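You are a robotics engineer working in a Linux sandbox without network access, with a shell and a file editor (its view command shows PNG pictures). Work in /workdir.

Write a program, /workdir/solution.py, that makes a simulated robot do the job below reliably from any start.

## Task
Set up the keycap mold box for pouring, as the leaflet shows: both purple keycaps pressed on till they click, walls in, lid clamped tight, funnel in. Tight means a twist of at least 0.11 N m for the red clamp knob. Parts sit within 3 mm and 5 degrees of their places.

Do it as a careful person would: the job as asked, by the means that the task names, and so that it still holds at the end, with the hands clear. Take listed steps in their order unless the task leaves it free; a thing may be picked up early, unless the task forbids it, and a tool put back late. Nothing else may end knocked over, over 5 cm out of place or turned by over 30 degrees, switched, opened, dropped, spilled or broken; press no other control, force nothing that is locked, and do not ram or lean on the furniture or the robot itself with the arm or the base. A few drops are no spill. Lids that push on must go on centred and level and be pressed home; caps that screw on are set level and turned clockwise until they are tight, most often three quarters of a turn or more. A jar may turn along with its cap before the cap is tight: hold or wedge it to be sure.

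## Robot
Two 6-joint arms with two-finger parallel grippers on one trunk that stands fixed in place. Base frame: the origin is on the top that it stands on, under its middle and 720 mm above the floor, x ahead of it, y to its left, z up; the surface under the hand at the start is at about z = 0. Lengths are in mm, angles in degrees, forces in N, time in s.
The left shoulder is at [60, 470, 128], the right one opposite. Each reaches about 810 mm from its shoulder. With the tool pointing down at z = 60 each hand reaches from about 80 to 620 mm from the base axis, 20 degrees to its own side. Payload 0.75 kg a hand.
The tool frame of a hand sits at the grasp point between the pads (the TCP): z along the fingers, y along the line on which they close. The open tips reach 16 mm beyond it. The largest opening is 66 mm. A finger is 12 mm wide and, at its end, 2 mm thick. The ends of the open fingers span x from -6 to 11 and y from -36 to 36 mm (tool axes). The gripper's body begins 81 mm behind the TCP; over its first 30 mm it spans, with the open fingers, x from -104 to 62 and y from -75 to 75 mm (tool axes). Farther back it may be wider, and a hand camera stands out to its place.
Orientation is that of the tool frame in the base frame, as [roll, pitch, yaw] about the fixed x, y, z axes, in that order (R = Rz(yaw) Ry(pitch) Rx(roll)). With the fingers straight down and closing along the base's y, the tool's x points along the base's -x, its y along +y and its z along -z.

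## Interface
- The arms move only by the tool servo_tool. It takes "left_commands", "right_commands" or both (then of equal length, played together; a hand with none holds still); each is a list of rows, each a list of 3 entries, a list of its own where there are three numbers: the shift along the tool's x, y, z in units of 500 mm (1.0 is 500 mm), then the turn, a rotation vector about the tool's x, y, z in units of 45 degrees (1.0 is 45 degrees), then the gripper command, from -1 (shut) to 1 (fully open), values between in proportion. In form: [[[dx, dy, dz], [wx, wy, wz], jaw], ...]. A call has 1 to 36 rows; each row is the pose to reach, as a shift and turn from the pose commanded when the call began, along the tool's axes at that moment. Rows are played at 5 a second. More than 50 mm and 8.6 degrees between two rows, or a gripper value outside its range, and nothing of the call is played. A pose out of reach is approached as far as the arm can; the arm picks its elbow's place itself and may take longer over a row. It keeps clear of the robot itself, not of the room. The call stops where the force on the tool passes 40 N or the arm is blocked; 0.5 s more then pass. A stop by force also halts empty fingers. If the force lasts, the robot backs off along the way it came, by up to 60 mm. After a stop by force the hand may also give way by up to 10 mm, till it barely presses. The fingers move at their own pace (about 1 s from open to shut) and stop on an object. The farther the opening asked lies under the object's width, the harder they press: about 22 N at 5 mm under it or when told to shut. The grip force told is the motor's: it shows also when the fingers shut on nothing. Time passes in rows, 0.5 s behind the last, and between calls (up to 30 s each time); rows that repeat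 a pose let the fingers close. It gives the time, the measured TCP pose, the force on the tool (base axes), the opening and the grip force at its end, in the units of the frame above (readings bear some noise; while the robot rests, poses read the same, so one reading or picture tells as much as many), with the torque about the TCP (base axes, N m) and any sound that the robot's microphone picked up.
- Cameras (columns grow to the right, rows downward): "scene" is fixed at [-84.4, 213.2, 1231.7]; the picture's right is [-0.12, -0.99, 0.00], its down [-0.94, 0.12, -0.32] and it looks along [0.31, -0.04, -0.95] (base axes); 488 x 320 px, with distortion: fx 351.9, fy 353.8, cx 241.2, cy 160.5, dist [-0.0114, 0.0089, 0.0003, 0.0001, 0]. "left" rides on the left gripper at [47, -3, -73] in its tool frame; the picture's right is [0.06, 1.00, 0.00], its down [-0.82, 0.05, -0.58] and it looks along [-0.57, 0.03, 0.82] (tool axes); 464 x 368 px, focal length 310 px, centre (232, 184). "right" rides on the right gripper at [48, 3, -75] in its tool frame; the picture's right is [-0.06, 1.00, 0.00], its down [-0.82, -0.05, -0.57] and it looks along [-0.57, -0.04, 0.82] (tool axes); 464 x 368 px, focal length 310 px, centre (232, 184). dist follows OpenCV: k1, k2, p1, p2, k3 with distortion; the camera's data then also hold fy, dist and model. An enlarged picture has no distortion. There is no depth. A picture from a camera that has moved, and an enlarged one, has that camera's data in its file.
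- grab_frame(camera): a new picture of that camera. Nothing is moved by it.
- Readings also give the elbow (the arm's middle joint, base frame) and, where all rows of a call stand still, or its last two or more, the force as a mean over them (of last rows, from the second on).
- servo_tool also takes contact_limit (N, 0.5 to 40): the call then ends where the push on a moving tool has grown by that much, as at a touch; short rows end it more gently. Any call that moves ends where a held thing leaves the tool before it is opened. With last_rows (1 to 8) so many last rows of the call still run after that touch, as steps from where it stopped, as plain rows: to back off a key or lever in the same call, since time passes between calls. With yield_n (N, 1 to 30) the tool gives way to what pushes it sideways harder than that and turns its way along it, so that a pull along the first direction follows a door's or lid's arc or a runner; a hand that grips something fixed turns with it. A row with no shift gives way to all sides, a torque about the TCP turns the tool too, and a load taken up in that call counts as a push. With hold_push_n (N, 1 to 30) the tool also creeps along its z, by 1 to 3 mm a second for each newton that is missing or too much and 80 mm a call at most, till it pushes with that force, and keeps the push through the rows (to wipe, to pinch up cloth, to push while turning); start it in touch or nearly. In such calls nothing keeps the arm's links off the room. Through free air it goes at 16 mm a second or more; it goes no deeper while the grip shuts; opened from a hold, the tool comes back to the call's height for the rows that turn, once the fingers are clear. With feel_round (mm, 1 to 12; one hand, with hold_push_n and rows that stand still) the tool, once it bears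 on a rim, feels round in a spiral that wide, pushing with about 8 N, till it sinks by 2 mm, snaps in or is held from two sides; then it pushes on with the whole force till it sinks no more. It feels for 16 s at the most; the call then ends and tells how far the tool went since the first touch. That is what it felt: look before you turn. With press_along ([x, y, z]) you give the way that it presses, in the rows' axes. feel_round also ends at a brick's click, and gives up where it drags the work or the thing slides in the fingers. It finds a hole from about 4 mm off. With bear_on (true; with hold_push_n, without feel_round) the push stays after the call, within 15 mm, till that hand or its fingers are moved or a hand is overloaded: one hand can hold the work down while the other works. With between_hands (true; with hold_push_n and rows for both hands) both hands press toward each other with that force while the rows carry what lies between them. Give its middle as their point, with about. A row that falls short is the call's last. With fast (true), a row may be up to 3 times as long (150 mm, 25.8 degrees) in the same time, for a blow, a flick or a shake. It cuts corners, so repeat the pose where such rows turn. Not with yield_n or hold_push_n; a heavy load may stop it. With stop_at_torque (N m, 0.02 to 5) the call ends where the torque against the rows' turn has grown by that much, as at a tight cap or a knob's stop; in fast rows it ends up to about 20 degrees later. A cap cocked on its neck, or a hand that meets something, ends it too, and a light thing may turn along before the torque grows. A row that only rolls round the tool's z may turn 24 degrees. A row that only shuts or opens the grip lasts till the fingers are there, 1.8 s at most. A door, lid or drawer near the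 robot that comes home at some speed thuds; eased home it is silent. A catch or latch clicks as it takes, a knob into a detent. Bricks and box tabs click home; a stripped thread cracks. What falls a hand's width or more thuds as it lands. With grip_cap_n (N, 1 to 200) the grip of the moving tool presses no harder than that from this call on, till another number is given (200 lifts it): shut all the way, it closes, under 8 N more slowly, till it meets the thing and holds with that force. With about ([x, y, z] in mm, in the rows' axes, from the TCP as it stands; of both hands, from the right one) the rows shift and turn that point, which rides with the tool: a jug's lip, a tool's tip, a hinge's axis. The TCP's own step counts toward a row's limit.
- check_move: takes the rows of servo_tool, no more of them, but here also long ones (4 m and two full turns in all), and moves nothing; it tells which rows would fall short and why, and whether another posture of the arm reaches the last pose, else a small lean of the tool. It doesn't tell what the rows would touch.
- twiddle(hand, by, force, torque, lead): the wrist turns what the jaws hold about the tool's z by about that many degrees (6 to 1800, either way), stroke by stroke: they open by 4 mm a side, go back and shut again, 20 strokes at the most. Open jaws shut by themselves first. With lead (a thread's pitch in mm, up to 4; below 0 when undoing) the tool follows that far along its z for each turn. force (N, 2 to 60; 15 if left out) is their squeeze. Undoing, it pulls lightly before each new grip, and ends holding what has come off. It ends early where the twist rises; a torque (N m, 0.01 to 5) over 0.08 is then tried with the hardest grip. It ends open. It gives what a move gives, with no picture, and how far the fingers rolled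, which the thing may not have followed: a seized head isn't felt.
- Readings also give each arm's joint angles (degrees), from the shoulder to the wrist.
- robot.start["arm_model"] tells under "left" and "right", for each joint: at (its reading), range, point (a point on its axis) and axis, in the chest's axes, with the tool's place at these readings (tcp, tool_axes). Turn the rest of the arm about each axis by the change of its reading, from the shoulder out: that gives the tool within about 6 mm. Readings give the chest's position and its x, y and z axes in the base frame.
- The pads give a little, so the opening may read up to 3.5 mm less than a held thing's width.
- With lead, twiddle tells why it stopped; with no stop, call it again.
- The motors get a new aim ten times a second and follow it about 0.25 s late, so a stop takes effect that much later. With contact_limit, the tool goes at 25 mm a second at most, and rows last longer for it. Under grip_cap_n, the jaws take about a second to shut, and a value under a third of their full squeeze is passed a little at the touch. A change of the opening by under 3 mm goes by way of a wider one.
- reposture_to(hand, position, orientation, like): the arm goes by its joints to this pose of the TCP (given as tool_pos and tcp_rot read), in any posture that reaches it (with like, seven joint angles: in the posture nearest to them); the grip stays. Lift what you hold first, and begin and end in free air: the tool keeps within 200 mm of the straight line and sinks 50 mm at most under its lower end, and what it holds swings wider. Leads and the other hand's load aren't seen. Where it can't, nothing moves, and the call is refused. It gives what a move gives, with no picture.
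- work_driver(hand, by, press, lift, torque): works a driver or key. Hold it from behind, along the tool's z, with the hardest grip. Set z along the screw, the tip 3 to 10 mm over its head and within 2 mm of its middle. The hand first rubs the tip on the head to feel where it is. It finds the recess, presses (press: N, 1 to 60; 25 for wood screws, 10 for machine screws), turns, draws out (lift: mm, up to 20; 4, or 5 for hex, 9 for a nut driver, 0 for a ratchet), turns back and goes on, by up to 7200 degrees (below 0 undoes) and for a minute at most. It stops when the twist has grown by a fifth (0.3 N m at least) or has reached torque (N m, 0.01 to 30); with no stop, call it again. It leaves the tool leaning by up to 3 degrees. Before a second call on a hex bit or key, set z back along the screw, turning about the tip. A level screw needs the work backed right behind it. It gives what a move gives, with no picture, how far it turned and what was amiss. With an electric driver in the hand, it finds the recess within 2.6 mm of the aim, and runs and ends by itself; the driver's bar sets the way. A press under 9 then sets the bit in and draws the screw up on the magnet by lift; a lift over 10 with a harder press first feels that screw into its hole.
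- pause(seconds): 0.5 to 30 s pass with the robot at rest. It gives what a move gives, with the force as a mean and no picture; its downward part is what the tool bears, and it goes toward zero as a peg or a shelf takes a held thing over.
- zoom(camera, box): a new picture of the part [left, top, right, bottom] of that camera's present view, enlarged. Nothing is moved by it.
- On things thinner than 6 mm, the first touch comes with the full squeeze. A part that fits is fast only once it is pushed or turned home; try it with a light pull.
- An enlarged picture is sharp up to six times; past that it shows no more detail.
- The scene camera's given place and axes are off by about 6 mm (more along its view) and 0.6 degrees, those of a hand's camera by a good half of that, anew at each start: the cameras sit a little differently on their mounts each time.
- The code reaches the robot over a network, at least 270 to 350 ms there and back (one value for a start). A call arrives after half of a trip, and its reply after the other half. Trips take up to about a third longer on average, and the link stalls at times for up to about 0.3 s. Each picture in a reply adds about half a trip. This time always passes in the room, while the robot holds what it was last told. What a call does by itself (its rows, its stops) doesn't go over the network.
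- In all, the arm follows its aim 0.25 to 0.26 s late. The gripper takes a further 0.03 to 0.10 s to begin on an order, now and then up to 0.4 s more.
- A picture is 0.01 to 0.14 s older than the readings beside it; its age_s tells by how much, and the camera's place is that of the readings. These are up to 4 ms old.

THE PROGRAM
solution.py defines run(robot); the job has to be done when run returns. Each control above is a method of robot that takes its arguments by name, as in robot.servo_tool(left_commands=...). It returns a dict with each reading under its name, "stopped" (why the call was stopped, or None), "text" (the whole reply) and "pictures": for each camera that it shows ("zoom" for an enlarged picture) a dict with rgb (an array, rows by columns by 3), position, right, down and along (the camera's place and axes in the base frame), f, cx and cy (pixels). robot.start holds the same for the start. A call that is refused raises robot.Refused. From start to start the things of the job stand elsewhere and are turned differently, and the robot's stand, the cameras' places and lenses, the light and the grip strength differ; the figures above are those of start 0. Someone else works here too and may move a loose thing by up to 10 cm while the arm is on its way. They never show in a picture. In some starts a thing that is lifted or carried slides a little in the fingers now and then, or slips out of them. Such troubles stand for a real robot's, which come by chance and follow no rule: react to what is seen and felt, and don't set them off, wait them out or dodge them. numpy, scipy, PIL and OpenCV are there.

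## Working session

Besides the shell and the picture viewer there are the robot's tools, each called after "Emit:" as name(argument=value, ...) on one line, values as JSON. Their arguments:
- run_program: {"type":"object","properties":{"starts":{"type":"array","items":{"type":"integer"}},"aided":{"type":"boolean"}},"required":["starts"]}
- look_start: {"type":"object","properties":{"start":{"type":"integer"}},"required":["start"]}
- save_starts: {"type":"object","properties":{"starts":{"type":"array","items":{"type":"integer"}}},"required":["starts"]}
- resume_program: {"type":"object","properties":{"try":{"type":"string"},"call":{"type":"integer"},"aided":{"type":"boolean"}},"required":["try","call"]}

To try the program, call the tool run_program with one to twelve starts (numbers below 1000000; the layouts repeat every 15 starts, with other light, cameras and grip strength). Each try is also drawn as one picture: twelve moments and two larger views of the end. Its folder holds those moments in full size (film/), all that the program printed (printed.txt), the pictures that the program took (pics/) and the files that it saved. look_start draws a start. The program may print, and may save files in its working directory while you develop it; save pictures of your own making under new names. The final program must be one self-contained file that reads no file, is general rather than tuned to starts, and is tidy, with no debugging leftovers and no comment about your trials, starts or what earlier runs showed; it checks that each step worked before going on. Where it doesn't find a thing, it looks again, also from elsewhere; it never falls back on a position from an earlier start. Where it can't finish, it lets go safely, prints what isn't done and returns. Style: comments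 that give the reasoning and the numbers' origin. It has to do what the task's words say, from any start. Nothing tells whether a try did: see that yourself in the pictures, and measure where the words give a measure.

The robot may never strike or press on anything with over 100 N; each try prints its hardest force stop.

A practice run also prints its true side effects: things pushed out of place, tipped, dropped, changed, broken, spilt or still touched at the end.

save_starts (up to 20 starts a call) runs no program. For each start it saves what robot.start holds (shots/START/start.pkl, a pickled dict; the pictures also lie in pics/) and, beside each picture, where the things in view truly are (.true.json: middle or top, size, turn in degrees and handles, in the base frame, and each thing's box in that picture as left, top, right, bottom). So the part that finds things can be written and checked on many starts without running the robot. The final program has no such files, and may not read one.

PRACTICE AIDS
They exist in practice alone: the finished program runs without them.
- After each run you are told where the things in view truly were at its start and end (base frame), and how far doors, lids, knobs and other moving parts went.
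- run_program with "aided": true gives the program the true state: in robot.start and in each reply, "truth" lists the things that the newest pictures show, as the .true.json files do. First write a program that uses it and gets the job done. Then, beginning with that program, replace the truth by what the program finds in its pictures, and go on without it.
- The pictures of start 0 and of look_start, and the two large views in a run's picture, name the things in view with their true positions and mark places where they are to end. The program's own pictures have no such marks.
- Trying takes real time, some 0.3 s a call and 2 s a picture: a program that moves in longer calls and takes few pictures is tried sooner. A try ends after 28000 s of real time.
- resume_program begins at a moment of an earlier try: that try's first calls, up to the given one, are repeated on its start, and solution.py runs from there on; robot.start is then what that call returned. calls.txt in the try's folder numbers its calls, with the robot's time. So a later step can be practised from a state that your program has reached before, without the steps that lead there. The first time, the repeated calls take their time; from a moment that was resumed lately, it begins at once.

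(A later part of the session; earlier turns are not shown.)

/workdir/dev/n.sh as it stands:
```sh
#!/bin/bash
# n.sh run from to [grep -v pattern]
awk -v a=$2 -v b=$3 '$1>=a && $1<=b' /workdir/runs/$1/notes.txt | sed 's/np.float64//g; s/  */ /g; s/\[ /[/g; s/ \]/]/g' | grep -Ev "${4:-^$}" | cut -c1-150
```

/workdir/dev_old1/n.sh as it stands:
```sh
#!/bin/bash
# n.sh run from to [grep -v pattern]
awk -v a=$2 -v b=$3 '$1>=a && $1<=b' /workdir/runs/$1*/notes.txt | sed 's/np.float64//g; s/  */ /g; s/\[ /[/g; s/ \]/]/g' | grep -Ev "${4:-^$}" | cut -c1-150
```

Emit:
run_program(starts=[100,101,102,103,104,105,106,107,108,109,110,111], aided=true)

```text
start 100: the program ran to its end; ended at 1387 s after 713 calls; force stops 0; side effects: none; picture: runs/022_start100/film.png
truly, at the start (base frame, mm): mold box base middle [159.0, 1.0, 38.0], turned -5.0 degrees; long mold wall middle [335.0, 370.0, 24.0], turned -90.0 degrees; short mold wall middle [335.0, 278.0, 24.0], turned -90.0 degrees; long mold wall middle [280.0, 370.0, 24.0], turned -90.0 degrees; short mold wall middle [280.0, 278.0, 24.0], turned -90.0 degrees; white mold lid middle [315.0, -63.0, 18.0], turned -90.0 degrees; yellow pouring funnel middle [382.0, 160.0, 28.0], turned -169.0 degrees; purple master keycap middle [180.0, 174.0, 15.0], turned 155.0 degrees; red clamp knob middle [127.0, -127.0, 7.0], turned -75.0 degrees; purple master keycap middle [67.0, 277.0, 8.0], turned 180.0 degrees; red clamp knob middle [242.0, -179.0, 7.0], turned 166.0 degrees; mold box kit board middle [275.0, 140.0, 11.0], turned -90.0 degrees; leaflet middle [559.0, 438.0, 133.0], turned -84.0 degrees; folded purple t-shirt middle [320.0, -331.0, 31.0], turned -89.0 degrees; folded purple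 t-shirt middle [314.0, -326.0, 10.0], turned -91.0 degrees; teal t-shirt middle [556.0, -339.0, 28.0]
truly, at the end (base frame, mm): mold box base middle [144.0, -3.0, 37.0], turned -6.0 degrees; long mold wall middle [142.0, -27.0, 35.0], turned 174.0 degrees; short mold wall middle [100.0, 1.0, 33.0], turned -96.0 degrees; long mold wall middle [146.0, 20.0, 35.0], turned 174.0 degrees; short mold wall middle [188.0, -7.0, 37.0], turned 84.0 degrees; white mold lid middle [142.0, -3.0, 55.0], turned 175.0 degrees; yellow pouring funnel middle [382.0, 160.0, 28.0], turned -169.0 degrees; purple master keycap middle [160.0, -5.0, 31.0], turned 175.0 degrees; red clamp knob middle [210.0, -10.0, 69.0], turned -171.0 degrees; purple master keycap middle [130.0, -2.0, 29.0], turned -96.0 degrees; red clamp knob middle [75.0, 3.0, 63.0], turned 164.0 degrees; orange t-shirt middle [308.0, 618.0, 28.0]; folded purple t-shirt middle [320.0, -331.0, 31.0], turned -89.0 degrees; folded purple t-shirt middle [314.0, -326.0, 10.0], turned -91.0 degrees
! there is no room to turn the knob; ! there is no room to turn the knob; ! there is no room to turn the knob; Stopped, as there is no room to turn the knob. Not done: knobs tight, funnel in place

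start 101: the program ran to its end; ended at 1775 s after 890 calls; force stops 1, the hardest at 44 N; side effects: none; picture: runs/022_start101/film.png
truly, at the start (base frame, mm): mold box base middle [139.0, 234.0, 37.0], turned -104.0 degrees; long mold wall middle [353.0, 236.0, 24.0], turned -91.0 degrees; short mold wall middle [351.0, 144.0, 24.0], turned -91.0 degrees; long mold wall middle [298.0, 237.0, 24.0], turned -91.0 degrees; short mold wall middle [296.0, 145.0, 24.0], turned -91.0 degrees; white mold lid middle [326.0, -196.0, 18.0], turned -91.0 degrees; yellow pouring funnel middle [154.0, -190.0, 21.0], turned -96.0 degrees; purple master keycap middle [341.0, 344.0, 8.0], turned 152.0 degrees; red clamp knob middle [222.0, 93.0, 14.0], turned 141.0 degrees; purple master keycap middle [219.0, -10.0, 15.0], turned 4.0 degrees; red clamp knob middle [358.0, 64.0, 14.0], turned 99.0 degrees; folded purple t-shirt middle [321.0, -431.0, 31.0], turned -89.0 degrees; folded purple t-shirt middle [314.0, -426.0, 10.0], turned -91.0 degrees; teal t-shirt middle [556.0, -439.0, 28.0]; leaflet middle [525.0, 440.0, 133.0], turned -90.0 degrees; orange t-shirt middle [308.0, 519.0, 28.0]
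truly, at the end (base frame, mm): mold box base middle [125.0, 239.0, 35.0], turned -102.0 degrees; long mold wall middle [148.0, 235.0, 34.0], turned -102.0 degrees; white mold lid middle [123.0, 239.0, 53.0], turned -102.0 degrees; yellow pouring funnel middle [123.0, 240.0, 65.0], turned -180.0 degrees; red clamp knob middle [138.0, 306.0, 64.0], turned 133.0 degrees; red clamp knob middle [110.0, 173.0, 63.0], turned 53.0 degrees; orange t-shirt middle [308.0, 519.0, 28.0]; folded purple t-shirt middle [321.0, -431.0, 31.0], turned -89.0 degrees; folded purple t-shirt middle [314.0, -426.0, 10.0], turned -91.0 degrees; leaflet middle [525.0, 440.0, 133.0], turned -90.0 degrees
! something is in the right hand's way; ! something is in the right hand's way; ! the left arm was stopped on its way (stopped in row 1 (left hand): the force on the tool p; The mold box is ready for pouring.

start 102: the program ran to its end; ended at 1476 s after 750 calls; force stops 0; side effects: none; picture: runs/022_start102/film.png
truly, at the start (base frame, mm): mold box base middle [194.0, 27.0, 39.0], turned -15.0 degrees; long mold wall middle [343.0, 273.0, 24.0], turned -92.0 degrees; short mold wall middle [339.0, 181.0, 24.0], turned -92.0 degrees; long mold wall middle [288.0, 275.0, 24.0], turned -92.0 degrees; short mold wall middle [284.0, 183.0, 24.0], turned -92.0 degrees; white mold lid middle [305.0, -159.0, 18.0], turned -92.0 degrees; yellow pouring funnel middle [127.0, -108.0, 14.0], turned 28.0 degrees; purple master keycap middle [355.0, 127.0, 15.0], turned 65.0 degrees; red clamp knob middle [379.0, 49.0, 14.0], turned 11.0 degrees; purple master keycap middle [310.0, -30.0, 15.0], turned 45.0 degrees; red clamp knob middle [214.0, -78.0, 14.0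], turned -101.0 degrees; mold box kit board middle [273.0, 45.0, 11.0], turned -92.0 degrees; leaflet middle [541.0, 407.0, 133.0], turned -88.0 degrees; folded purple t-shirt middle [320.0, -431.0, 31.0], turned -89.0 degrees; orange t-shirt middle [308.0, 518.0, 28.0]; folded purple t-shirt middle [314.0, -426.0, 10.0], turned -91.0 degrees
truly, at the end (base frame, mm): mold box base middle [197.0, 31.0, 39.0], turned -22.0 degrees; white mold lid middle [196.0, 31.0, 57.0], turned -23.0 degrees; yellow pouring funnel middle [195.0, 32.0, 69.0], turned 11.0 degrees; purple master keycap middle [211.0, 26.0, 32.0], turned 68.0 degrees; red clamp knob middle [259.0, 6.0, 68.0], turned 60.0 degrees; red clamp knob middle [133.0, 57.0, 65.0], turned -33.0 degrees; orange t-shirt middle [308.0, 518.0, 28.0]; folded purple t-shirt middle [320.0, -431.0, 31.0], turned -89.0 degrees; folded purple t-shirt middle [314.0, -426.0, 10.0], turned -91.0 degrees; leaflet middle [541.0, 407.0, 133.0], turned -88.0 degrees
The mold box is ready for pouring.

start 103: the program ran to its end; ended at 1681 s after 814 calls; force stops 0; side effects: none; picture: runs/022_start103/film.png
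truly, at the start (base frame, mm): mold box base middle [148.0, 136.0, 37.0], turned -85.0 degrees; long mold wall middle [335.0, 370.0, 24.0], turned -90.0 degrees; short mold wall middle [335.0, 278.0, 24.0], turned -90.0 degrees; long mold wall middle [280.0, 370.0, 24.0], turned -90.0 degrees; short mold wall middle [280.0, 278.0, 24.0], turned -90.0 degrees; white mold lid middle [315.0, -63.0, 18.0], turned -90.0 degrees; yellow pouring funnel middle [130.0, -7.0, 21.0], turned 4.0 degrees; purple master keycap middle [366.0, 479.0, 8.0], turned 112.0 degrees; red clamp knob middle [367.0, 200.0, 14.0], turned 127.0 degrees; purple master keycap middle [189.0, 426.0, 15.0], turned 163.0 degrees; red clamp knob middle [226.0, -95.0, 14.0], turned -149.0 degrees; folded purple t-shirt middle [321.0, -331.0, 31.0], turned -89.0 degrees; folded purple t-shirt middle [314.0, -326.0, 10.0], turned -91.0 degrees; teal t-shirt middle [556.0, -339.0, 28.0]; mold box kit board middle [275.0, 140.0, 11.0], turned -90.0 degrees; leaflet middle [526.0, 558.0, 133.0], turned -88.0 degrees
truly, at the end (base frame, mm): mold box base middle [131.0, 126.0, 37.0], turned -85.0 degrees; long mold wall middle [155.0, 128.0, 37.0], turned -85.0 degrees; white mold lid middle [129.0, 126.0, 55.0], turned -85.0 degrees; yellow pouring funnel middle [127.0, 125.0, 67.0], turned -133.0 degrees; red clamp knob middle [123.0, 194.0, 64.0], turned 30.0 degrees; red clamp knob middle [134.0, 58.0, 65.0], turned -167.0 degrees; orange t-shirt middle [308.0, 619.0, 28.0]; folded purple t-shirt middle [321.0, -331.0, 31.0], turned -89.0 degrees; folded purple t-shirt middle [314.0, -326.0, 10.0], turned -91.0 degrees
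The mold box is ready for pouring.

start 104: the program ran to its end; ended at 1454 s after 728 calls; force stops 0; side effects: none; picture: runs/022_start104/film.png
truly, at the start (base frame, mm): mold box base middle [230.0, 198.0, 40.0], turned -90.0 degrees; long mold wall middle [289.0, 429.0, 24.0], turned -90.0 degrees; short mold wall middle [290.0, 337.0, 24.0], turned -90.0 degrees; long mold wall middle [234.0, 428.0, 24.0], turned -90.0 degrees; short mold wall middle [235.0, 336.0, 24.0], turned -90.0 degrees; white mold lid middle [271.0, -4.0, 18.0], turned -90.0 degrees; yellow pouring funnel middle [131.0, 210.0, 28.0], turned 74.0 degrees; purple master keycap middle [417.0, 223.0, 8.0], turned 178.0 degrees; red clamp knob middle [67.0, 104.0, 7.0], turned -48.0 degrees; red clamp knob middle [340.0, -25.0, 14.0], turned -13.0 degrees; mold box kit board middle [230.0, 198.0, 11.0], turned -90.0 degrees; folded purple t-shirt middle [270.0, -281.0, 31.0], turned -89.0 degrees; folded purple t-shirt middle [264.0, -276.0, 10.0], turned -91.0 degrees; leaflet middle [478.0, 592.0, 133.0], turned -88.0 degrees; teal t-shirt middle [506.0, -289.0, 28.0]; orange t-shirt middle [258.0, 668.0, 28.0]
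truly, at the end (base frame, mm): mold box base middle [236.0, 202.0, 40.0], turned -93.0 degrees; long mold wall middle [212.0, 204.0, 38.0], turned -93.0 degrees; white mold lid middle [237.0, 202.0, 58.0], turned -93.0 degrees; yellow pouring funnel middle [237.0, 202.0, 70.0], turned 122.0 degrees; red clamp knob middle [240.0, 270.0, 68.0], turned 78.0 degrees; purple master keycap middle [235.0, 187.0, 33.0], turned -93.0 degrees; red clamp knob middle [232.0, 134.0, 68.0], turned -94.0 degrees; orange t-shirt middle [258.0, 668.0, 28.0]; leaflet middle [478.0, 592.0, 133.0], turned -88.0 degrees; folded purple t-shirt middle [270.0, -281.0, 31.0], turned -89.0 degrees
The mold box is ready for pouring.

start 105: the program ran to its end; ended at 1453 s after 730 calls; force stops 0; side effects: none; picture: runs/022_start105/film.png
truly, at the start (base frame, mm): mold box base middle [189.0, 39.0, 40.0], turned 103.0 degrees; long mold wall middle [328.0, 364.0, 24.0], turned -90.0 degrees; short mold wall middle [328.0, 272.0, 24.0], turned -90.0 degrees; long mold wall middle [273.0, 364.0, 24.0], turned -90.0 degrees; short mold wall middle [273.0, 272.0, 24.0], turned -90.0 degrees; white mold lid middle [309.0, -69.0, 18.0], turned -90.0 degrees; yellow pouring funnel middle [233.0, -150.0, 28.0], turned -22.0 degrees; purple master keycap middle [399.0, 240.0, 8.0], turned -17.0 degrees; red clamp knob middle [357.0, 109.0, 14.0], turned -110.0 degrees; purple master keycap middle [348.0, 203.0, 15.0], turned -97.0 degrees; red clamp knob middle [150.0, 225.0, 11.0], turned 136.0 degrees; mold box kit board middle [269.0, 134.0, 11.0], turned -90.0 degrees; folded purple t-shirt middle [320.0, -331.0, 31.0], turned -89.0 degrees; folded purple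 t-shirt middle [314.0, -326.0, 10.0], turned -91.0 degrees; leaflet middle [534.0, 548.0, 133.0], turned -85.0 degrees; orange t-shirt middle [308.0, 618.0, 28.0]
truly, at the end (base frame, mm): mold box base middle [188.0, 41.0, 40.0], turned 97.0 degrees; white mold lid middle [187.0, 42.0, 58.0], turned -83.0 degrees; yellow pouring funnel middle [186.0, 43.0, 70.0], turned -7.0 degrees; red clamp knob middle [179.0, 109.0, 67.0], turned 134.0 degrees; purple master keycap middle [189.0, 27.0, 33.0], turned -173.0 degrees; red clamp knob middle [196.0, -26.0, 68.0], turned -75.0 degrees; orange t-shirt middle [308.0, 618.0, 28.0]; leaflet middle [534.0, 548.0, 133.0], turned -85.0 degrees; folded purple t-shirt middle [320.0, -331.0, 31.0], turned -89.0 degrees; folded purple t-shirt middle [314.0, -326.0, 10.0], turned -91.0 degrees
! the keycap isn't where it was; The mold box is ready for pouring.

start 106: the program ran to its end; ended at 1990 s after 1063 calls; force stops 0; side effects: none; picture: runs/022_start106/film.png
truly, at the start (base frame, mm): mold box base middle [243.0, 150.0, 40.0], turned 82.0 degrees; long mold wall middle [332.0, 374.0, 24.0], turned -90.0 degrees; short mold wall middle [332.0, 282.0, 24.0], turned -90.0 degrees; long mold wall middle [277.0, 374.0, 24.0], turned -90.0 degrees; short mold wall middle [277.0, 282.0, 24.0], turned -90.0 degrees; white mold lid middle [312.0, -58.0, 18.0], turned -90.0 degrees; yellow pouring funnel middle [359.0, 99.0, 28.0], turned -73.0 degrees; purple master keycap middle [360.0, 344.0, 15.0], turned 130.0 degrees; red clamp knob middle [176.0, 26.0, 14.0], turned -153.0 degrees; purple master keycap middle [433.0, 190.0, 8.0], turned -163.0 degrees; red clamp knob middle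 [340.0, 217.0, 14.0], turned -128.0 degrees; folded purple t-shirt middle [321.0, -331.0, 31.0], turned -89.0 degrees; folded purple t-shirt middle [314.0, -326.0, 10.0], turned -91.0 degrees; leaflet middle [523.0, 465.0, 133.0], turned -89.0 degrees; teal t-shirt middle [556.0, -339.0, 28.0]; orange t-shirt middle [308.0, 619.0, 28.0]
truly, at the end (base frame, mm): mold box base middle [245.0, 146.0, 40.0], turned 80.0 degrees; long mold wall middle [221.0, 149.0, 38.0], turned 80.0 degrees; white mold lid middle [244.0, 146.0, 58.0], turned -100.0 degrees; yellow pouring funnel middle [244.0, 145.0, 70.0], turned -11.0 degrees; red clamp knob middle [234.0, 79.0, 68.0], turned -91.0 degrees; red clamp knob middle [257.0, 213.0, 67.0], turned 119.0 degrees; orange t-shirt middle [308.0, 619.0, 28.0]; folded purple t-shirt middle [321.0, -331.0, 31.0], turned -89.0 degrees; leaflet middle [523.0, 465.0, 133.0], turned -89.0 degrees; folded purple t-shirt middle [314.0, -326.0, 10.0], turned -91.0 degrees
! the long wall doesn't get into its place; The mold box is ready for pouring.

start 107: the program ran to its end; ended at 1333 s after 689 calls; force stops 0; side effects: none; picture: runs/022_start107/film.png
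truly, at the start (base frame, mm): mold box base middle [275.0, 140.0, 40.0], turned -90.0 degrees; long mold wall middle [335.0, 370.0, 24.0], turned -90.0 degrees; short mold wall middle [335.0, 278.0, 24.0], turned -90.0 degrees; long mold wall middle [280.0, 370.0, 24.0], turned -90.0 degrees; short mold wall middle [280.0, 278.0, 24.0], turned -90.0 degrees; white mold lid middle [315.0, -63.0, 18.0], turned -90.0 degrees; yellow pouring funnel middle [116.0, 79.0, 14.0], turned -75.0 degrees; purple master keycap middle [120.0, 260.0, 8.0], turned -90.0 degrees; red clamp knob middle [233.0, 256.0, 14.0], turned -43.0 degrees; purple master keycap middle [467.0, 204.0, 8.0], turned -54.0 degrees; red clamp knob middle [400.0, 177.0, 7.0], turned -163.0 degrees; folded purple t-shirt middle [321.0, -331.0, 31.0], turned -89.0 degrees; folded purple t-shirt middle [314.0, -326.0, 10.0], turned -91.0 degrees; teal t-shirt middle [556.0, -339.0, 28.0]; leaflet middle [525.0, 540.0, 133.0], turned -90.0 degrees; orange t-shirt middle [308.0, 619.0, 28.0]
truly, at the end (base frame, mm): mold box base middle [278.0, 140.0, 40.0], turned -89.0 degrees; long mold wall middle [302.0, 141.0, 38.0], turned -88.0 degrees; long mold wall middle [254.0, 139.0, 38.0], turned -89.0 degrees; white mold lid middle [279.0, 139.0, 58.0], turned -89.0 degrees; yellow pouring funnel middle [278.0, 139.0, 70.0], turned -58.0 degrees; red clamp knob middle [276.0, 208.0, 68.0], turned 11.0 degrees; red clamp knob middle [279.0, 72.0, 68.0], turned 57.0 degrees; orange t-shirt middle [308.0, 619.0, 28.0]; leaflet middle [525.0, 540.0, 133.0], turned -90.0 degrees; folded purple t-shirt middle [321.0, -331.0, 31.0], turned -89.0 degrees; folded purple t-shirt middle [314.0, -326.0, 10.0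], turned -91.0 degrees
The mold box is ready for pouring.

start 108: the program ran to its end; ended at 1513 s after 791 calls; force stops 0; side effects: none; picture: runs/022_start108/film.png
truly, at the start (base frame, mm): mold box base middle [201.0, -51.0, 38.0], turned 0.0 degrees; long mold wall middle [360.0, 233.0, 24.0], turned -90.0 degrees; short mold wall middle [360.0, 141.0, 24.0], turned -90.0 degrees; long mold wall middle [305.0, 233.0, 24.0], turned -90.0 degrees; short mold wall middle [305.0, 141.0, 24.0], turned -90.0 degrees; white mold lid middle [338.0, -200.0, 18.0], turned -90.0 degrees; yellow pouring funnel middle [148.0, -154.0, 14.0], turned -151.0 degrees; purple master keycap middle [267.0, 339.0, 8.0], turned -65.0 degrees; red clamp knob middle [397.0, -256.0, 14.0], turned 112.0 degrees; purple master keycap middle [159.0, 247.0, 8.0], turned -22.0 degrees; red clamp knob middle [96.0, 25.0, 7.0], turned -104.0 degrees; mold box kit board middle [299.0, 3.0, 11.0], turned -90.0 degrees; folded purple t-shirt middle [320.0, -431.0, 31.0], turned -89.0 degrees; folded purple t-shirt middle [314.0, -426.0, 10.0], turned -91.0 degrees; leaflet middle [528.0, 409.0, 133.0], turned -91.0 degrees; teal t-shirt middle [556.0, -439.0, 28.0]
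truly, at the end (base frame, mm): mold box base middle [193.0, -60.0, 38.0], turned -13.0 degrees; long mold wall middle [198.0, -37.0, 36.0], turned 167.0 degrees; short mold wall middle [235.0, -70.0, 38.0], turned -103.0 degrees; long mold wall middle [187.0, -84.0, 36.0], turned -13.0 degrees; short mold wall middle [150.0, -50.0, 34.0], turned -103.0 degrees; white mold lid middle [193.0, -61.0, 56.0], turned 167.0 degrees; yellow pouring funnel middle [192.0, -60.0, 68.0], turned -133.0 degrees; purple master keycap middle [208.0, -63.0, 31.0], turned -103.0 degrees; red clamp knob middle [258.0, -75.0, 68.0], turned -126.0 degrees; purple master keycap middle [179.0, -57.0, 30.0], turned 77.0 degrees; red clamp knob middle [126.0, -44.0, 63.0], turned 139.0 degrees; orange t-shirt middle [308.0, 518.0, 28.0]; folded purple t-shirt middle [320.0, -431.0, 31.0], turned -89.0 degrees; folded purple t-shirt middle [314.0, -426.0, 10.0], turned -91.0 degrees
The mold box is ready for pouring.

start 109: the program ran to its end; ended at 1695 s after 834 calls; force stops 0; side effects: none; picture: runs/022_start109/film.png
truly, at the start (base frame, mm): mold box base middle [307.0, 119.0, 40.0], turned 6.0 degrees; long mold wall middle [335.0, 370.0, 24.0], turned -90.0 degrees; short mold wall middle [335.0, 278.0, 24.0], turned -90.0 degrees; long mold wall middle [280.0, 370.0, 24.0], turned -90.0 degrees; short mold wall middle [280.0, 278.0, 24.0], turned -90.0 degrees; white mold lid middle [315.0, -63.0, 18.0], turned -90.0 degrees; yellow pouring funnel middle [151.0, 148.0, 21.0], turned -165.0 degrees; purple master keycap middle [91.0, 279.0, 8.0], turned -53.0 degrees; red clamp knob middle [167.0, -133.0, 14.0], turned 115.0 degrees; purple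 master keycap middle [363.0, 225.0, 15.0], turned 83.0 degrees; red clamp knob middle [460.0, 179.0, 7.0], turned -177.0 degrees; folded purple t-shirt middle [321.0, -331.0, 31.0], turned -89.0 degrees; leaflet middle [549.0, 447.0, 133.0], turned -88.0 degrees; folded purple t-shirt middle [314.0, -326.0, 10.0], turned -91.0 degrees; teal t-shirt middle [556.0, -339.0, 28.0]; orange t-shirt middle [308.0, 619.0, 28.0]
truly, at the end (base frame, mm): mold box base middle [313.0, 116.0, 40.0], turned 0.0 degrees; long mold wall middle [314.0, 92.0, 38.0], turned -180.0 degrees; white mold lid middle [313.0, 115.0, 58.0], turned 0.0 degrees; yellow pouring funnel middle [313.0, 115.0, 70.0], turned -152.0 degrees; red clamp knob middle [245.0, 116.0, 68.0], turned 38.0 degrees; purple master keycap middle [328.0, 116.0, 33.0], turned 90.0 degrees; red clamp knob middle [381.0, 116.0, 68.0], turned -31.0 degrees; orange t-shirt middle [308.0, 619.0, 28.0]
The mold box is ready for pouring.

start 110: the program ran to its end; ended at 1401 s after 702 calls; force stops 0; side effects: none; picture: runs/022_start110/film.png
truly, at the start (base frame, mm): mold box base middle [142.0, 171.0, 37.0], turned -98.0 degrees; long mold wall middle [335.0, 370.0, 24.0], turned -90.0 degrees; short mold wall middle [335.0, 278.0, 24.0], turned -90.0 degrees; long mold wall middle [280.0, 370.0, 24.0], turned -90.0 degrees; short mold wall middle [280.0, 278.0, 24.0], turned -90.0 degrees; white mold lid middle [315.0, -62.0, 18.0], turned -90.0 degrees; yellow pouring funnel middle [263.0, 152.0, 28.0], turned -152.0 degrees; purple master keycap middle [178.0, 450.0, 11.0], turned 83.0 degrees; red clamp knob middle [248.0, 262.0, 14.0], turned -68.0 degrees; purple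 master keycap middle [183.0, 504.0, 8.0], turned 135.0 degrees; red clamp knob middle [396.0, 162.0, 9.0], turned 47.0 degrees; folded purple t-shirt middle [321.0, -331.0, 31.0], turned -89.0 degrees; leaflet middle [540.0, 496.0, 133.0], turned -87.0 degrees; folded purple t-shirt middle [314.0, -326.0, 10.0], turned -91.0 degrees; teal t-shirt middle [556.0, -339.0, 28.0]; orange t-shirt middle [308.0, 619.0, 28.0]
truly, at the end (base frame, mm): mold box base middle [138.0, 170.0, 37.0], turned -102.0 degrees; long mold wall middle [115.0, 174.0, 33.0], turned 78.0 degrees; white mold lid middle [136.0, 169.0, 55.0], turned -102.0 degrees; yellow pouring funnel middle [134.0, 169.0, 67.0], turned -110.0 degrees; red clamp knob middle [150.0, 237.0, 65.0], turned -44.0 degrees; red clamp knob middle [122.0, 104.0, 64.0], turned 102.0 degrees; orange t-shirt middle [308.0, 618.0, 28.0]; folded purple t-shirt middle [321.0, -331.0, 31.0], turned -89.0 degrees; folded purple t-shirt middle [314.0, -326.0, 10.0], turned -91.0 degrees; leaflet middle [540.0, 496.0, 133.0], turned -87.0 degrees
The mold box is ready for pouring.

start 111: the program ran to its end; ended at 1461 s after 742 calls; force stops 1, the hardest at 40 N; side effects: none; picture: runs/022_start111/film.png
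truly, at the start (base frame, mm): mold box base middle [107.0, 215.0, 38.0], turned 80.0 degrees; long mold wall middle [288.0, 437.0, 24.0], turned -90.0 degrees; short mold wall middle [289.0, 345.0, 24.0], turned -90.0 degrees; long mold wall middle [233.0, 437.0, 24.0], turned -90.0 degrees; short mold wall middle [234.0, 345.0, 24.0], turned -90.0 degrees; white mold lid middle [269.0, 4.0, 18.0], turned -90.0 degrees; yellow pouring funnel middle [139.0, -122.0, 21.0], turned 113.0 degrees; purple master keycap middle [403.0, 145.0, 8.0], turned 174.0 degrees; red clamp knob middle [309.0, 168.0, 14.0], turned 52.0 degrees; purple master keycap middle [320.0, 467.0, 15.0], turned 103.0 degrees; red clamp knob middle [79.0, 40.0, 7.0], turned 134.0 degrees; teal t-shirt middle [506.0, -289.0, 28.0]; folded purple t-shirt middle [271.0, -281.0, 31.0], turned -89.0 degrees; folded purple t-shirt middle [264.0, -276.0, 10.0], turned -91.0 degrees; mold box kit board middle [229.0, 207.0, 11.0], turned -90.0 degrees; leaflet middle [475.0, 590.0, 133.0], turned -90.0 degrees
truly, at the end (base frame, mm): mold box base middle [99.0, 206.0, 37.0], turned 80.0 degrees; long mold wall middle [76.0, 210.0, 33.0], turned -100.0 degrees; white mold lid middle [97.0, 206.0, 55.0], turned -100.0 degrees; yellow pouring funnel middle [96.0, 206.0, 67.0], turned -178.0 degrees; red clamp knob middle [84.0, 140.0, 65.0], turned 46.0 degrees; red clamp knob middle [109.0, 273.0, 65.0], turned 157.0 degrees; orange t-shirt middle [258.0, 669.0, 28.0]; leaflet middle [475.0, 590.0, 133.0], turned -90.0 degrees; folded purple t-shirt middle [271.0, -281.0, 31.0], turned -89.0 degrees
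! the left arm was stopped on its way (stopped in row 1 (left hand): the force on the tool p; ! the left arm was stopped on its way (stopped in row 6 (left hand): the held thing left the; The mold box is ready for pouring.
```

```bash
cd /workdir; for s in 100 101 103; do echo == $s; awk '/=====/{printf "\n%s %s: ", $3,$4} /TRUE rel/{match($0,/base \[[^]]*\] [-0-9.]*/); b=substr($0,RSTART+5,RLENGTH-5); if (b!=o) printf "%s:%s ", $1, b; o=b}' runs/022_start$s/notes.txt | sed 's/\.0//g; s/, /,/g'; done
```

```text
== 100

keycap : 63:[159,1,38] -5 72:[160,1,38] -5 
keycap : 95:[159,1,38] -5 110:[159,-1,38] -4 
long wall: 
long wall: 
short wall: 256:[160,-1,38] -4 
short wall: 279:[159,-1,38] -4 
lid : 
knob : 383:[160,-1,38] -3 
knob : 405:[159,-1,38] -3 429:[158,-1,38] -4 448:[159,0,38] -4 455:[159,-1,38] -5 467:[158,-1,38] -5 483:[159,-1,38] -4 501:[159,-2,38] -5 521:[159,-2,38] -4 525:[158,-2,38] -5 529:[158,-2,38] -4 537:[157,-2,38] -5 551:[157,-2,38] -4 555:[156,-2,38] -4 559:[155,-2,38] -5 569:[155,-2,38] -4 579:[154,-2,38] -4 583:[153,-2,37] -5 597:[152,-3,37] -4 601:[151,-2,37] -5 605:[151,-2,37] -6 609:[151,-2,37] -5 619:[150,-2,37] -6 623:[150,-3,37] -6 637:[150,-3,37] -5 647:[149,-3,37] -4 651:[149,-3,37] -5 655:[148,-3,37] -5 665:[147,-3,37] -5 669:[147,-3,37] -6 683:[146,-3,37] -5 687:[146,-4,37] -5 691:[145,-3,37] -5 709:[144,-3,37] -6 == 101

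keycap : 65:[139,234,37] -104 
keycap : 123:[139,233,37] -104 
long wall: 177:[138,234,37] -103 
long wall: 200:[138,233,37] -103 
short wall: 279:[138,234,37] -103 
short wall: 301:[138,233,37] -103 
lid : 
knob : 515:[137,233,37] -103 
knob : 538:[138,233,37] -103 562:[137,233,38] -104 581:[137,233,37] -104 588:[136,234,37] -103 606:[135,234,37] -102 621:[133,236,37] -101 627:[132,236,37] -101 633:[132,236,37] -100 658:[129,238,35] -97 674:[129,238,35] -98 681:[128,238,35] -99 703:[128,239,35] -99 736:[127,239,35] -99 742:[128,238,35] -99 754:[128,238,35] -100 772:[127,238,35] -100 790:[126,238,35] -100 815:[127,238,35] -101 836:[125,239,35] -102 
funnel : 878:[126,239,35] -102 879:[125,240,35] -102 882:[125,239,35] -102 == 103

keycap : 64:[148,136,37] -85 
keycap : 139:[148,135,37] -85 
long wall: 
long wall: 
short wall: 344:[148,134,37] -85 
short wall: 
lid : 
knob : 470:[148,133,37] -85 
knob : 513:[148,132,37] -85 533:[148,131,37] -85 540:[147,133,37] -86 552:[145,133,37] -85 567:[144,133,37] -84 579:[144,134,37] -85 585:[144,133,37] -85 603:[143,133,37] -85 616:[143,131,37] -86 628:[142,130,38] -87 643:[141,128,37] -86 655:[140,127,38] -87 667:[133,131,37] -83 684:[133,130,37] -82 719:[132,128,37] -83 726:[132,128,37] -84 745:[131,127,37] -85 764:[131,126,37] -85 
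funnel : 
```

```bash
cd /workdir; grep -n "TROUBLE\|STOP stopped.*force" runs/022*/notes.txt | cut -c1-190
```

```text
runs/022_start100/notes.txt:803:712 TROUBLE there is no room to turn the knob
runs/022_start100/notes.txt:804:712 TROUBLE there is no room to turn the knob
runs/022_start100/notes.txt:805:712 TROUBLE there is no room to turn the knob
runs/022_start101/notes.txt:491:359 TROUBLE something is in the right hand's way
runs/022_start101/notes.txt:509:372 TROUBLE something is in the right hand's way
runs/022_start101/notes.txt:815:643 STOP stopped in row 1 (left hand): the force on the tool passed its limit at 44 N (the readings are from after the stop); the commanded pose is now the me
runs/022_start101/notes.txt:816:643 TROUBLE the left arm was stopped on its way (stopped in row 1 (left hand): the force on the tool passed its limit at 44 N (the readings are from after the
runs/022_start105/notes.txt:53:54 TROUBLE the keycap isn't where it was
runs/022_start106/notes.txt:562:435 TROUBLE the long wall doesn't get into its place
runs/022_start111/notes.txt:319:238 STOP stopped in row 1 (left hand): the force on the tool passed its limit at 40 N (the readings are from after the stop); the commanded pose is now the me
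runs/022_start111/notes.txt:320:238 TROUBLE the left arm was stopped on its way (stopped in row 1 (left hand): the force on the tool passed its limit at 40 N (the readings are from after the
runs/022_start111/notes.txt:396:295 TROUBLE the left arm was stopped on its way (stopped in row 6 (left hand): the held thing left the tool; the commanded pose is now the measured one)
```

```bash
cd /workdir; dev/n.sh 022_start101 345 395 "free|level |leaning|located" | cut -c1-150; echo; dev/n.sh 022_start101 612 662 "free|level |leaning|located|short|v1" | cut -c1-140
```

```text
345 v096 close 0.99
345 pick lid right 6.2 score 0.99 lean 35.99 tilt 0.06 height 8.88 [-0.35 -0.41 0.57 -0. -0.02 -0.01]
345 TRUE [326.0, -196.0, 18.0] -91.0 0 est-true [-2.46 0.88 0.92]
347 short 0.55 1.83
348 short 0.27 0.89
349 short 0.1 0.4
350 short 0.0 0.7
351 at [0.7 0.63 -0.15 -0.1 0.27 -0.07]
352 grip 55.1 24.9 [0.62 1. 0.13 0.3 0.12 0.01]
355 in hand 0.79 366 [0.11 -0.06 0.49 0.2 0.03 0.] opening 55.1
355 slid? 0.79 366 [0.11 -0.06 0.49 0.2 0.03 0.]
355 v097 held 0.79
355 TRUE rel [375.71 279.69 76.] yaw 12.0 tilt 0 base [138.0, 233.0, 37.0] -103.0 3 est rel [-372.93 -280.6 81.26]
357 in hand 0.99 366 [0.09 -0.01 0.04 0.04 -0. 0.01] opening 55.1
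357 v098 held 0.99
357 TRUE rel [4.41 83.12 90.] yaw 0.0 tilt 3 base [138.0, 233.0, 37.0] -103.0 3 est rel [-1.02 -83.32 89.14]
359 short 0.55 29.85
359 TROUBLE something is in the right hand's way
363 in hand 0.8 367 [0.12 0.06 -0.83 0.07 -0.59 0.44] opening 55.1
363 slid? 0.92 365 [0.01 -0.18 -0.43 0.23 -0.95 0.]
363 v100 held 0.92
363 TRUE rel [-0.61 87.1 94.] yaw 0.0 tilt 4 base [138.0, 233.0, 37.0] -103.0 3 est rel [1.5 -89.07 92.62]
365 short 0.55 3.93
366 short 0.27 4.47
367 short 0.1 2.98
368 short 0.0 1.09
369 in hand 0.84 364 [0.03 0.04 -0.03 0.15 -0.23 -0.06] opening 55.1
369 slid? 0.84 364 [0.03 0.04 -0.04 0.14 -0.23 -0.06]
369 v102 held 0.84
369 TRUE rel [0.67 -2.92 72.] yaw 0.0 tilt 3 base [138.0, 233.0, 37.0] -103.0 3 est rel [0.2 1.24 73.65]
369 lined up [1.54 22.65]
371 short 0.55 6.73
372 short 0.27 12.47
372 TROUBLE something is in the right hand's way
374 station [323.54 -195.12 15.92] 0.06 True
376 in hand 0.8 364 [0.03 0.02 0.15 0.14 0.09 -0.01] opening 55.1
376 slid? 0.8 365 [0.04 0.01 0.13 0.14 0.09 -0.01]
376 v103 held 0.80
376 TRUE rel [375.19 277.51 88.] yaw 12.0 tilt 0 base [138.0, 233.0, 37.0] -103.0 3 est rel [-373.49 -281.83 92.36]
378 short 0.55 1.64
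379 short 0.27 1.32
380 short 0.1 0.51
381 short 0.0 0.5
387 set down at -4
387 TRUE [327.0, -196.0, 18.0] -91.0 0 est-true [-2.14 0.32 0.52]
393 v105 lid [1.0]
393 earlier 1.0 0.02 new 1.0 0.02

619 gripped 23.8 [-1.1 0.23 -0.68 -0.1 0.19 0.13]
621 stroke 239.41 True 0.04 23.8 0.5
621 TRUE rel [-66.89 -1.8 65.] yaw 61.0 tilt 3 base [133.0, 236.0, 37.0] -101.0 3 est rel [68.84 -1.2 64.1]
625 gripped 24.7 [-1.35 -0.29 0.78 -0.16 0.11 -0.08]
627 stroke 240.07 True 0.02 24.7 -0.1
627 TRUE rel [-67.08 -0.81 64.] yaw 180.0 tilt 3 base [132.0, 236.0, 37.0] -101.0 3 est rel [68.03 -0.26 64.09]
631 gripped 24.4 [-1.61 0.21 1.34 -0.06 0.41 -0.06]
633 stroke 239.11 True 0.03 24.1 1.2
633 TRUE rel [-66.73 -1.61 64.] yaw -55.0 tilt 3 base [132.0, 236.0, 37.0] -100.0 2 est rel [68.12 0.86 63.86]
643 STOP stopped in row 1 (left hand): the force on the tool passed its limit at 44 N (the readings are from after the stop); the commanded 
643 TROUBLE the left arm was stopped on its way (stopped in row 1 (left hand): the force on the tool passed its limit at 44 N (the readings 
648 in place 0.92 245 [0.57 -0.45 -0.06 0.35 0.8 0.]
648 knob 0 left -110 125 -0.06 [(1677.0931965825419), 0]
656 gripped 23.7 [0.08 0.56 -0.55 0.03 0.37 0.07]
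658 stroke 172.34 True 0.05 23.7 0.3
658 TRUE rel [-67.48 -0.22 63.] yaw 190.0 tilt 2 base [129.0, 238.0, 35.0] -97.0 2 est rel [69.21 -0.06 61.41]
```

```bash
cd /workdir; dev/n.sh 022_start111 205 325 "free|level |leaning|located|short 0|v0" | cut -c1-140 | sed 's/base \[.*est/ est/' | tail -75
```

```text
208 at [2.67 2.24 0.12 0.02 0.1 0.01]
209 grip 3.8 30.0 [1.45 1.73 -0.3 0.01 0.2 -0.09]
212 in hand 0.85 203 [0.05 0.03 -0.09 0.17 -0.14 -0.05] opening 3.8
212 slid? 0.85 203 [0.05 0.03 -0.09 0.17 -0.14 -0.05]
212 TRUE rel [148.75 -100.7 80.] yaw -169.0 tilt 0  est rel [148.85 -106.75 68.81]
214 in hand 0.89 203 [0.03 -0.01 -0.01 -0.01 -0.02 -0.02] opening 3.8
214 slid? 0.89 203 [0.03 -0.01 -0.01 -0.01 -0.02 -0.02]
214 TRUE rel [43.21 2.54 101.] yaw -90.0 tilt 6  est rel [43.94 -6.22 100.7]
220 in hand 0.9 202 [0.02 -0. -0.03 -0.02 -0.03 -0.] opening 3.8
220 slid? 0.9 203 [0.1 -0.01 -0.25 -0.02 -0.06 -0.01]
220 TRUE rel [45.01 3.87 69.] yaw -90.0 tilt 6  est rel [44.29 -0.63 67.89]
220 lined up [1.11 37.]
226 in hand 0.91 202 [0.05 0. -0.05 -0.01 -0.03 -0.] opening 3.8
226 TRUE rel [43.68 5.67 68.] yaw -90.0 tilt 6  est rel [43.76 0.57 67.7]
226 lined up [0.46 36.38]
227 down 31.0 0.0 False [0.83 30.76] [0.9, 1.7, 6.3]
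228 down 29.0 0.0 False [0.46 27.96] [-0.8, 0.7, 4.9]
229 down 27.0 0.0 False [0.61 25.09] [0.3, 1.1, 5.1]
230 down 25.0 0.0 False [0.54 23.5] [0.3, 0.5, 4.2]
231 down 23.0 0.0 False [0.58 21.49] [0.5, 1.2, 4.4]
232 down 20.0 0.0 False [0.54 18.36] [0.6, 0.4, 4.3]
233 down 15.0 0.0 False [0.67 14.01] [-0.4, 0.1, 5.2]
234 down 10.0 0.0 False [0.69 8.63] [0.3, -0.2, 4.8]
235 down 5.0 0.0 False [0.71 3.84] [0.0, 1.4, 5.5]
236 down 0.0 0.0 False [0.6 -0.81] [1.0, 3.4, 7.9]
237 down -5.0 0.0 True [0.97 -1.24] [-4.5, 14.2, 36.7]
237 TRUE rel [43.74 -0.41 31.] yaw -90.0 tilt 6  est rel [43.17 -0.39 29.76]
238 STOP stopped in row 1 (left hand): the force on the tool passed its limit at 40 N (the readings are from after the stop); the commanded 
238 TROUBLE the left arm was stopped on its way (stopped in row 1 (left hand): the force on the tool passed its limit at 40 N (the readings 
242 in hand 0.91 202 [0.02 0. -0.01 -0. -0. -0.02] opening 3.8
242 TRUE rel [43.56 0.57 102.] yaw -89.0 tilt 6  est rel [44.54 -7.88 100.55]
248 in hand 0.93 202 [0.02 0.01 -0.02 -0.01 -0. 0.01] opening 3.8
248 TRUE rel [44.03 3.7 69.] yaw -90.0 tilt 6  est rel [44.48 -0.8 68.71]
248 lined up [1.26 37.64]
254 in hand 0.95 201 [0.02 0. -0.03 -0.01 -0.01 0.01] opening 3.8
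254 TRUE rel [43.85 4.69 68.] yaw -90.0 tilt 6  est rel [44.69 -0.1 67.13]
254 lined up [1.06 36.27]
260 in hand 0.93 201 [-0. 0.01 -0.02 -0.01 0. 0.01] opening 3.8
260 TRUE rel [42.87 4.51 67.] yaw -90.0 tilt 6  est rel [43.38 -0.49 67.03]
260 lined up [0.78 35.68]
261 down 31.0 0.0 False [0.57 31.74] [0.1, -0.6, 3.5]
262 down 29.0 0.0 False [0.52 29.57] [1.4, 0.3, 3.5]
263 down 27.0 0.0 False [0.48 27.3] [-0.1, -0.8, 3.9]
264 down 25.0 0.0 False [0.76 25.48] [-0.5, -2.1, 4.6]
265 down 23.0 0.0 False [0.44 22.73] [0.1, -0.5, 4.2]
266 down 20.0 0.0 False [0.46 19.69] [-0.1, -0.9, 3.3]
267 down 15.0 0.0 False [0.72 15.67] [1.2, 0.2, 4.1]
268 down 10.0 0.0 False [0.58 10.14] [0.8, 0.4, 4.9]
269 down 5.0 0.0 False [0.31 5.07] [-1.1, -0.7, 4.2]
270 down 0.0 0.0 False [0.96 1.41] [-0.8, -0.3, 4.0]
271 down -5.0 0.0 True [0.61 -1.27] [-1.1, 3.8, 15.1]
271 TRUE rel [43.74 -0.41 31.] yaw -90.0 tilt 6  est rel [43.94 -0.55 29.73]
277 in place 0.75 152 [0.02 -0.03 1.11 0.03 0.07 0.01]
277 ===== short wall
280 earlier 0.92 0.03 new 0.92 0.03
284 pick short wall left 1.6 score 0.83 lean 0.15 tilt 0.15 height -0.03 [-0.09 -0.47 -0.23 -0.17 -0.02 -0.16]
284 TRUE [288.0, 344.0, 24.0] -90.0 0 est-true [8.06 -2.82 0.03]
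290 at [-0.18 1.08 0.33 -0.05 0. -0.24]
291 grip 4.0 29.6 [-0.08 1.08 0.33 -0.05 0. -0.04]
294 in hand 0.31 199 [0.07 -0.03 0.53 -0.19 0.05 0.48] opening 4.0
294 slid? 0.85 191 [0.82 0.16 8.87 -0.17 0.32 0.08]
294 TRUE rel [161.42 -155.33 70.] yaw -170.0 tilt 3  est rel [161.99 -159.54 51.17]
295 STOP stopped in row 6 (left hand): the held thing left the tool; the commanded pose is now the measured one
295 TROUBLE the left arm was stopped on its way (stopped in row 6 (left hand): the held thing left the tool; the commanded pose is now the m
308 earlier 0.85 0.12 new 0.84 0.12
312 pick short wall left 1.5 score 0.85 lean 0.16 tilt 0.16 height 0.02 [0.02 0.14 -0.02 -0.04 -0.01 0.09]
312 TRUE [272.0, 315.0, 24.0] -78.0 0 est-true [7.72 -3.16 0.08]
318 at [0.22 0.24 0.08 0.09 -0.1 0.26]
319 grip 4.1 30.2 [0.23 0.44 0.08 0.08 -0.09 0.56]
322 in hand 0.85 193 [-0.14 -0.02 -0.26 -0.11 -0.44 -0.51] opening 4.1
322 slid? 0.85 193 [-0.14 -0.02 -0.26 -0.11 -0.44 -0.51]
322 TRUE rel [128.12 -144.95 80.] yaw -158.0 tilt 0  est rel [128.83 -150.01 61.85]
324 in hand 0.94 193 [0.05 -0.01 -0.12 -0. -0.03 -0.09] opening 4.1
324 TRUE rel [-43.1 2.55 103.] yaw -90.0 tilt 6  est rel [-42.07 -5.43 102.49]
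```

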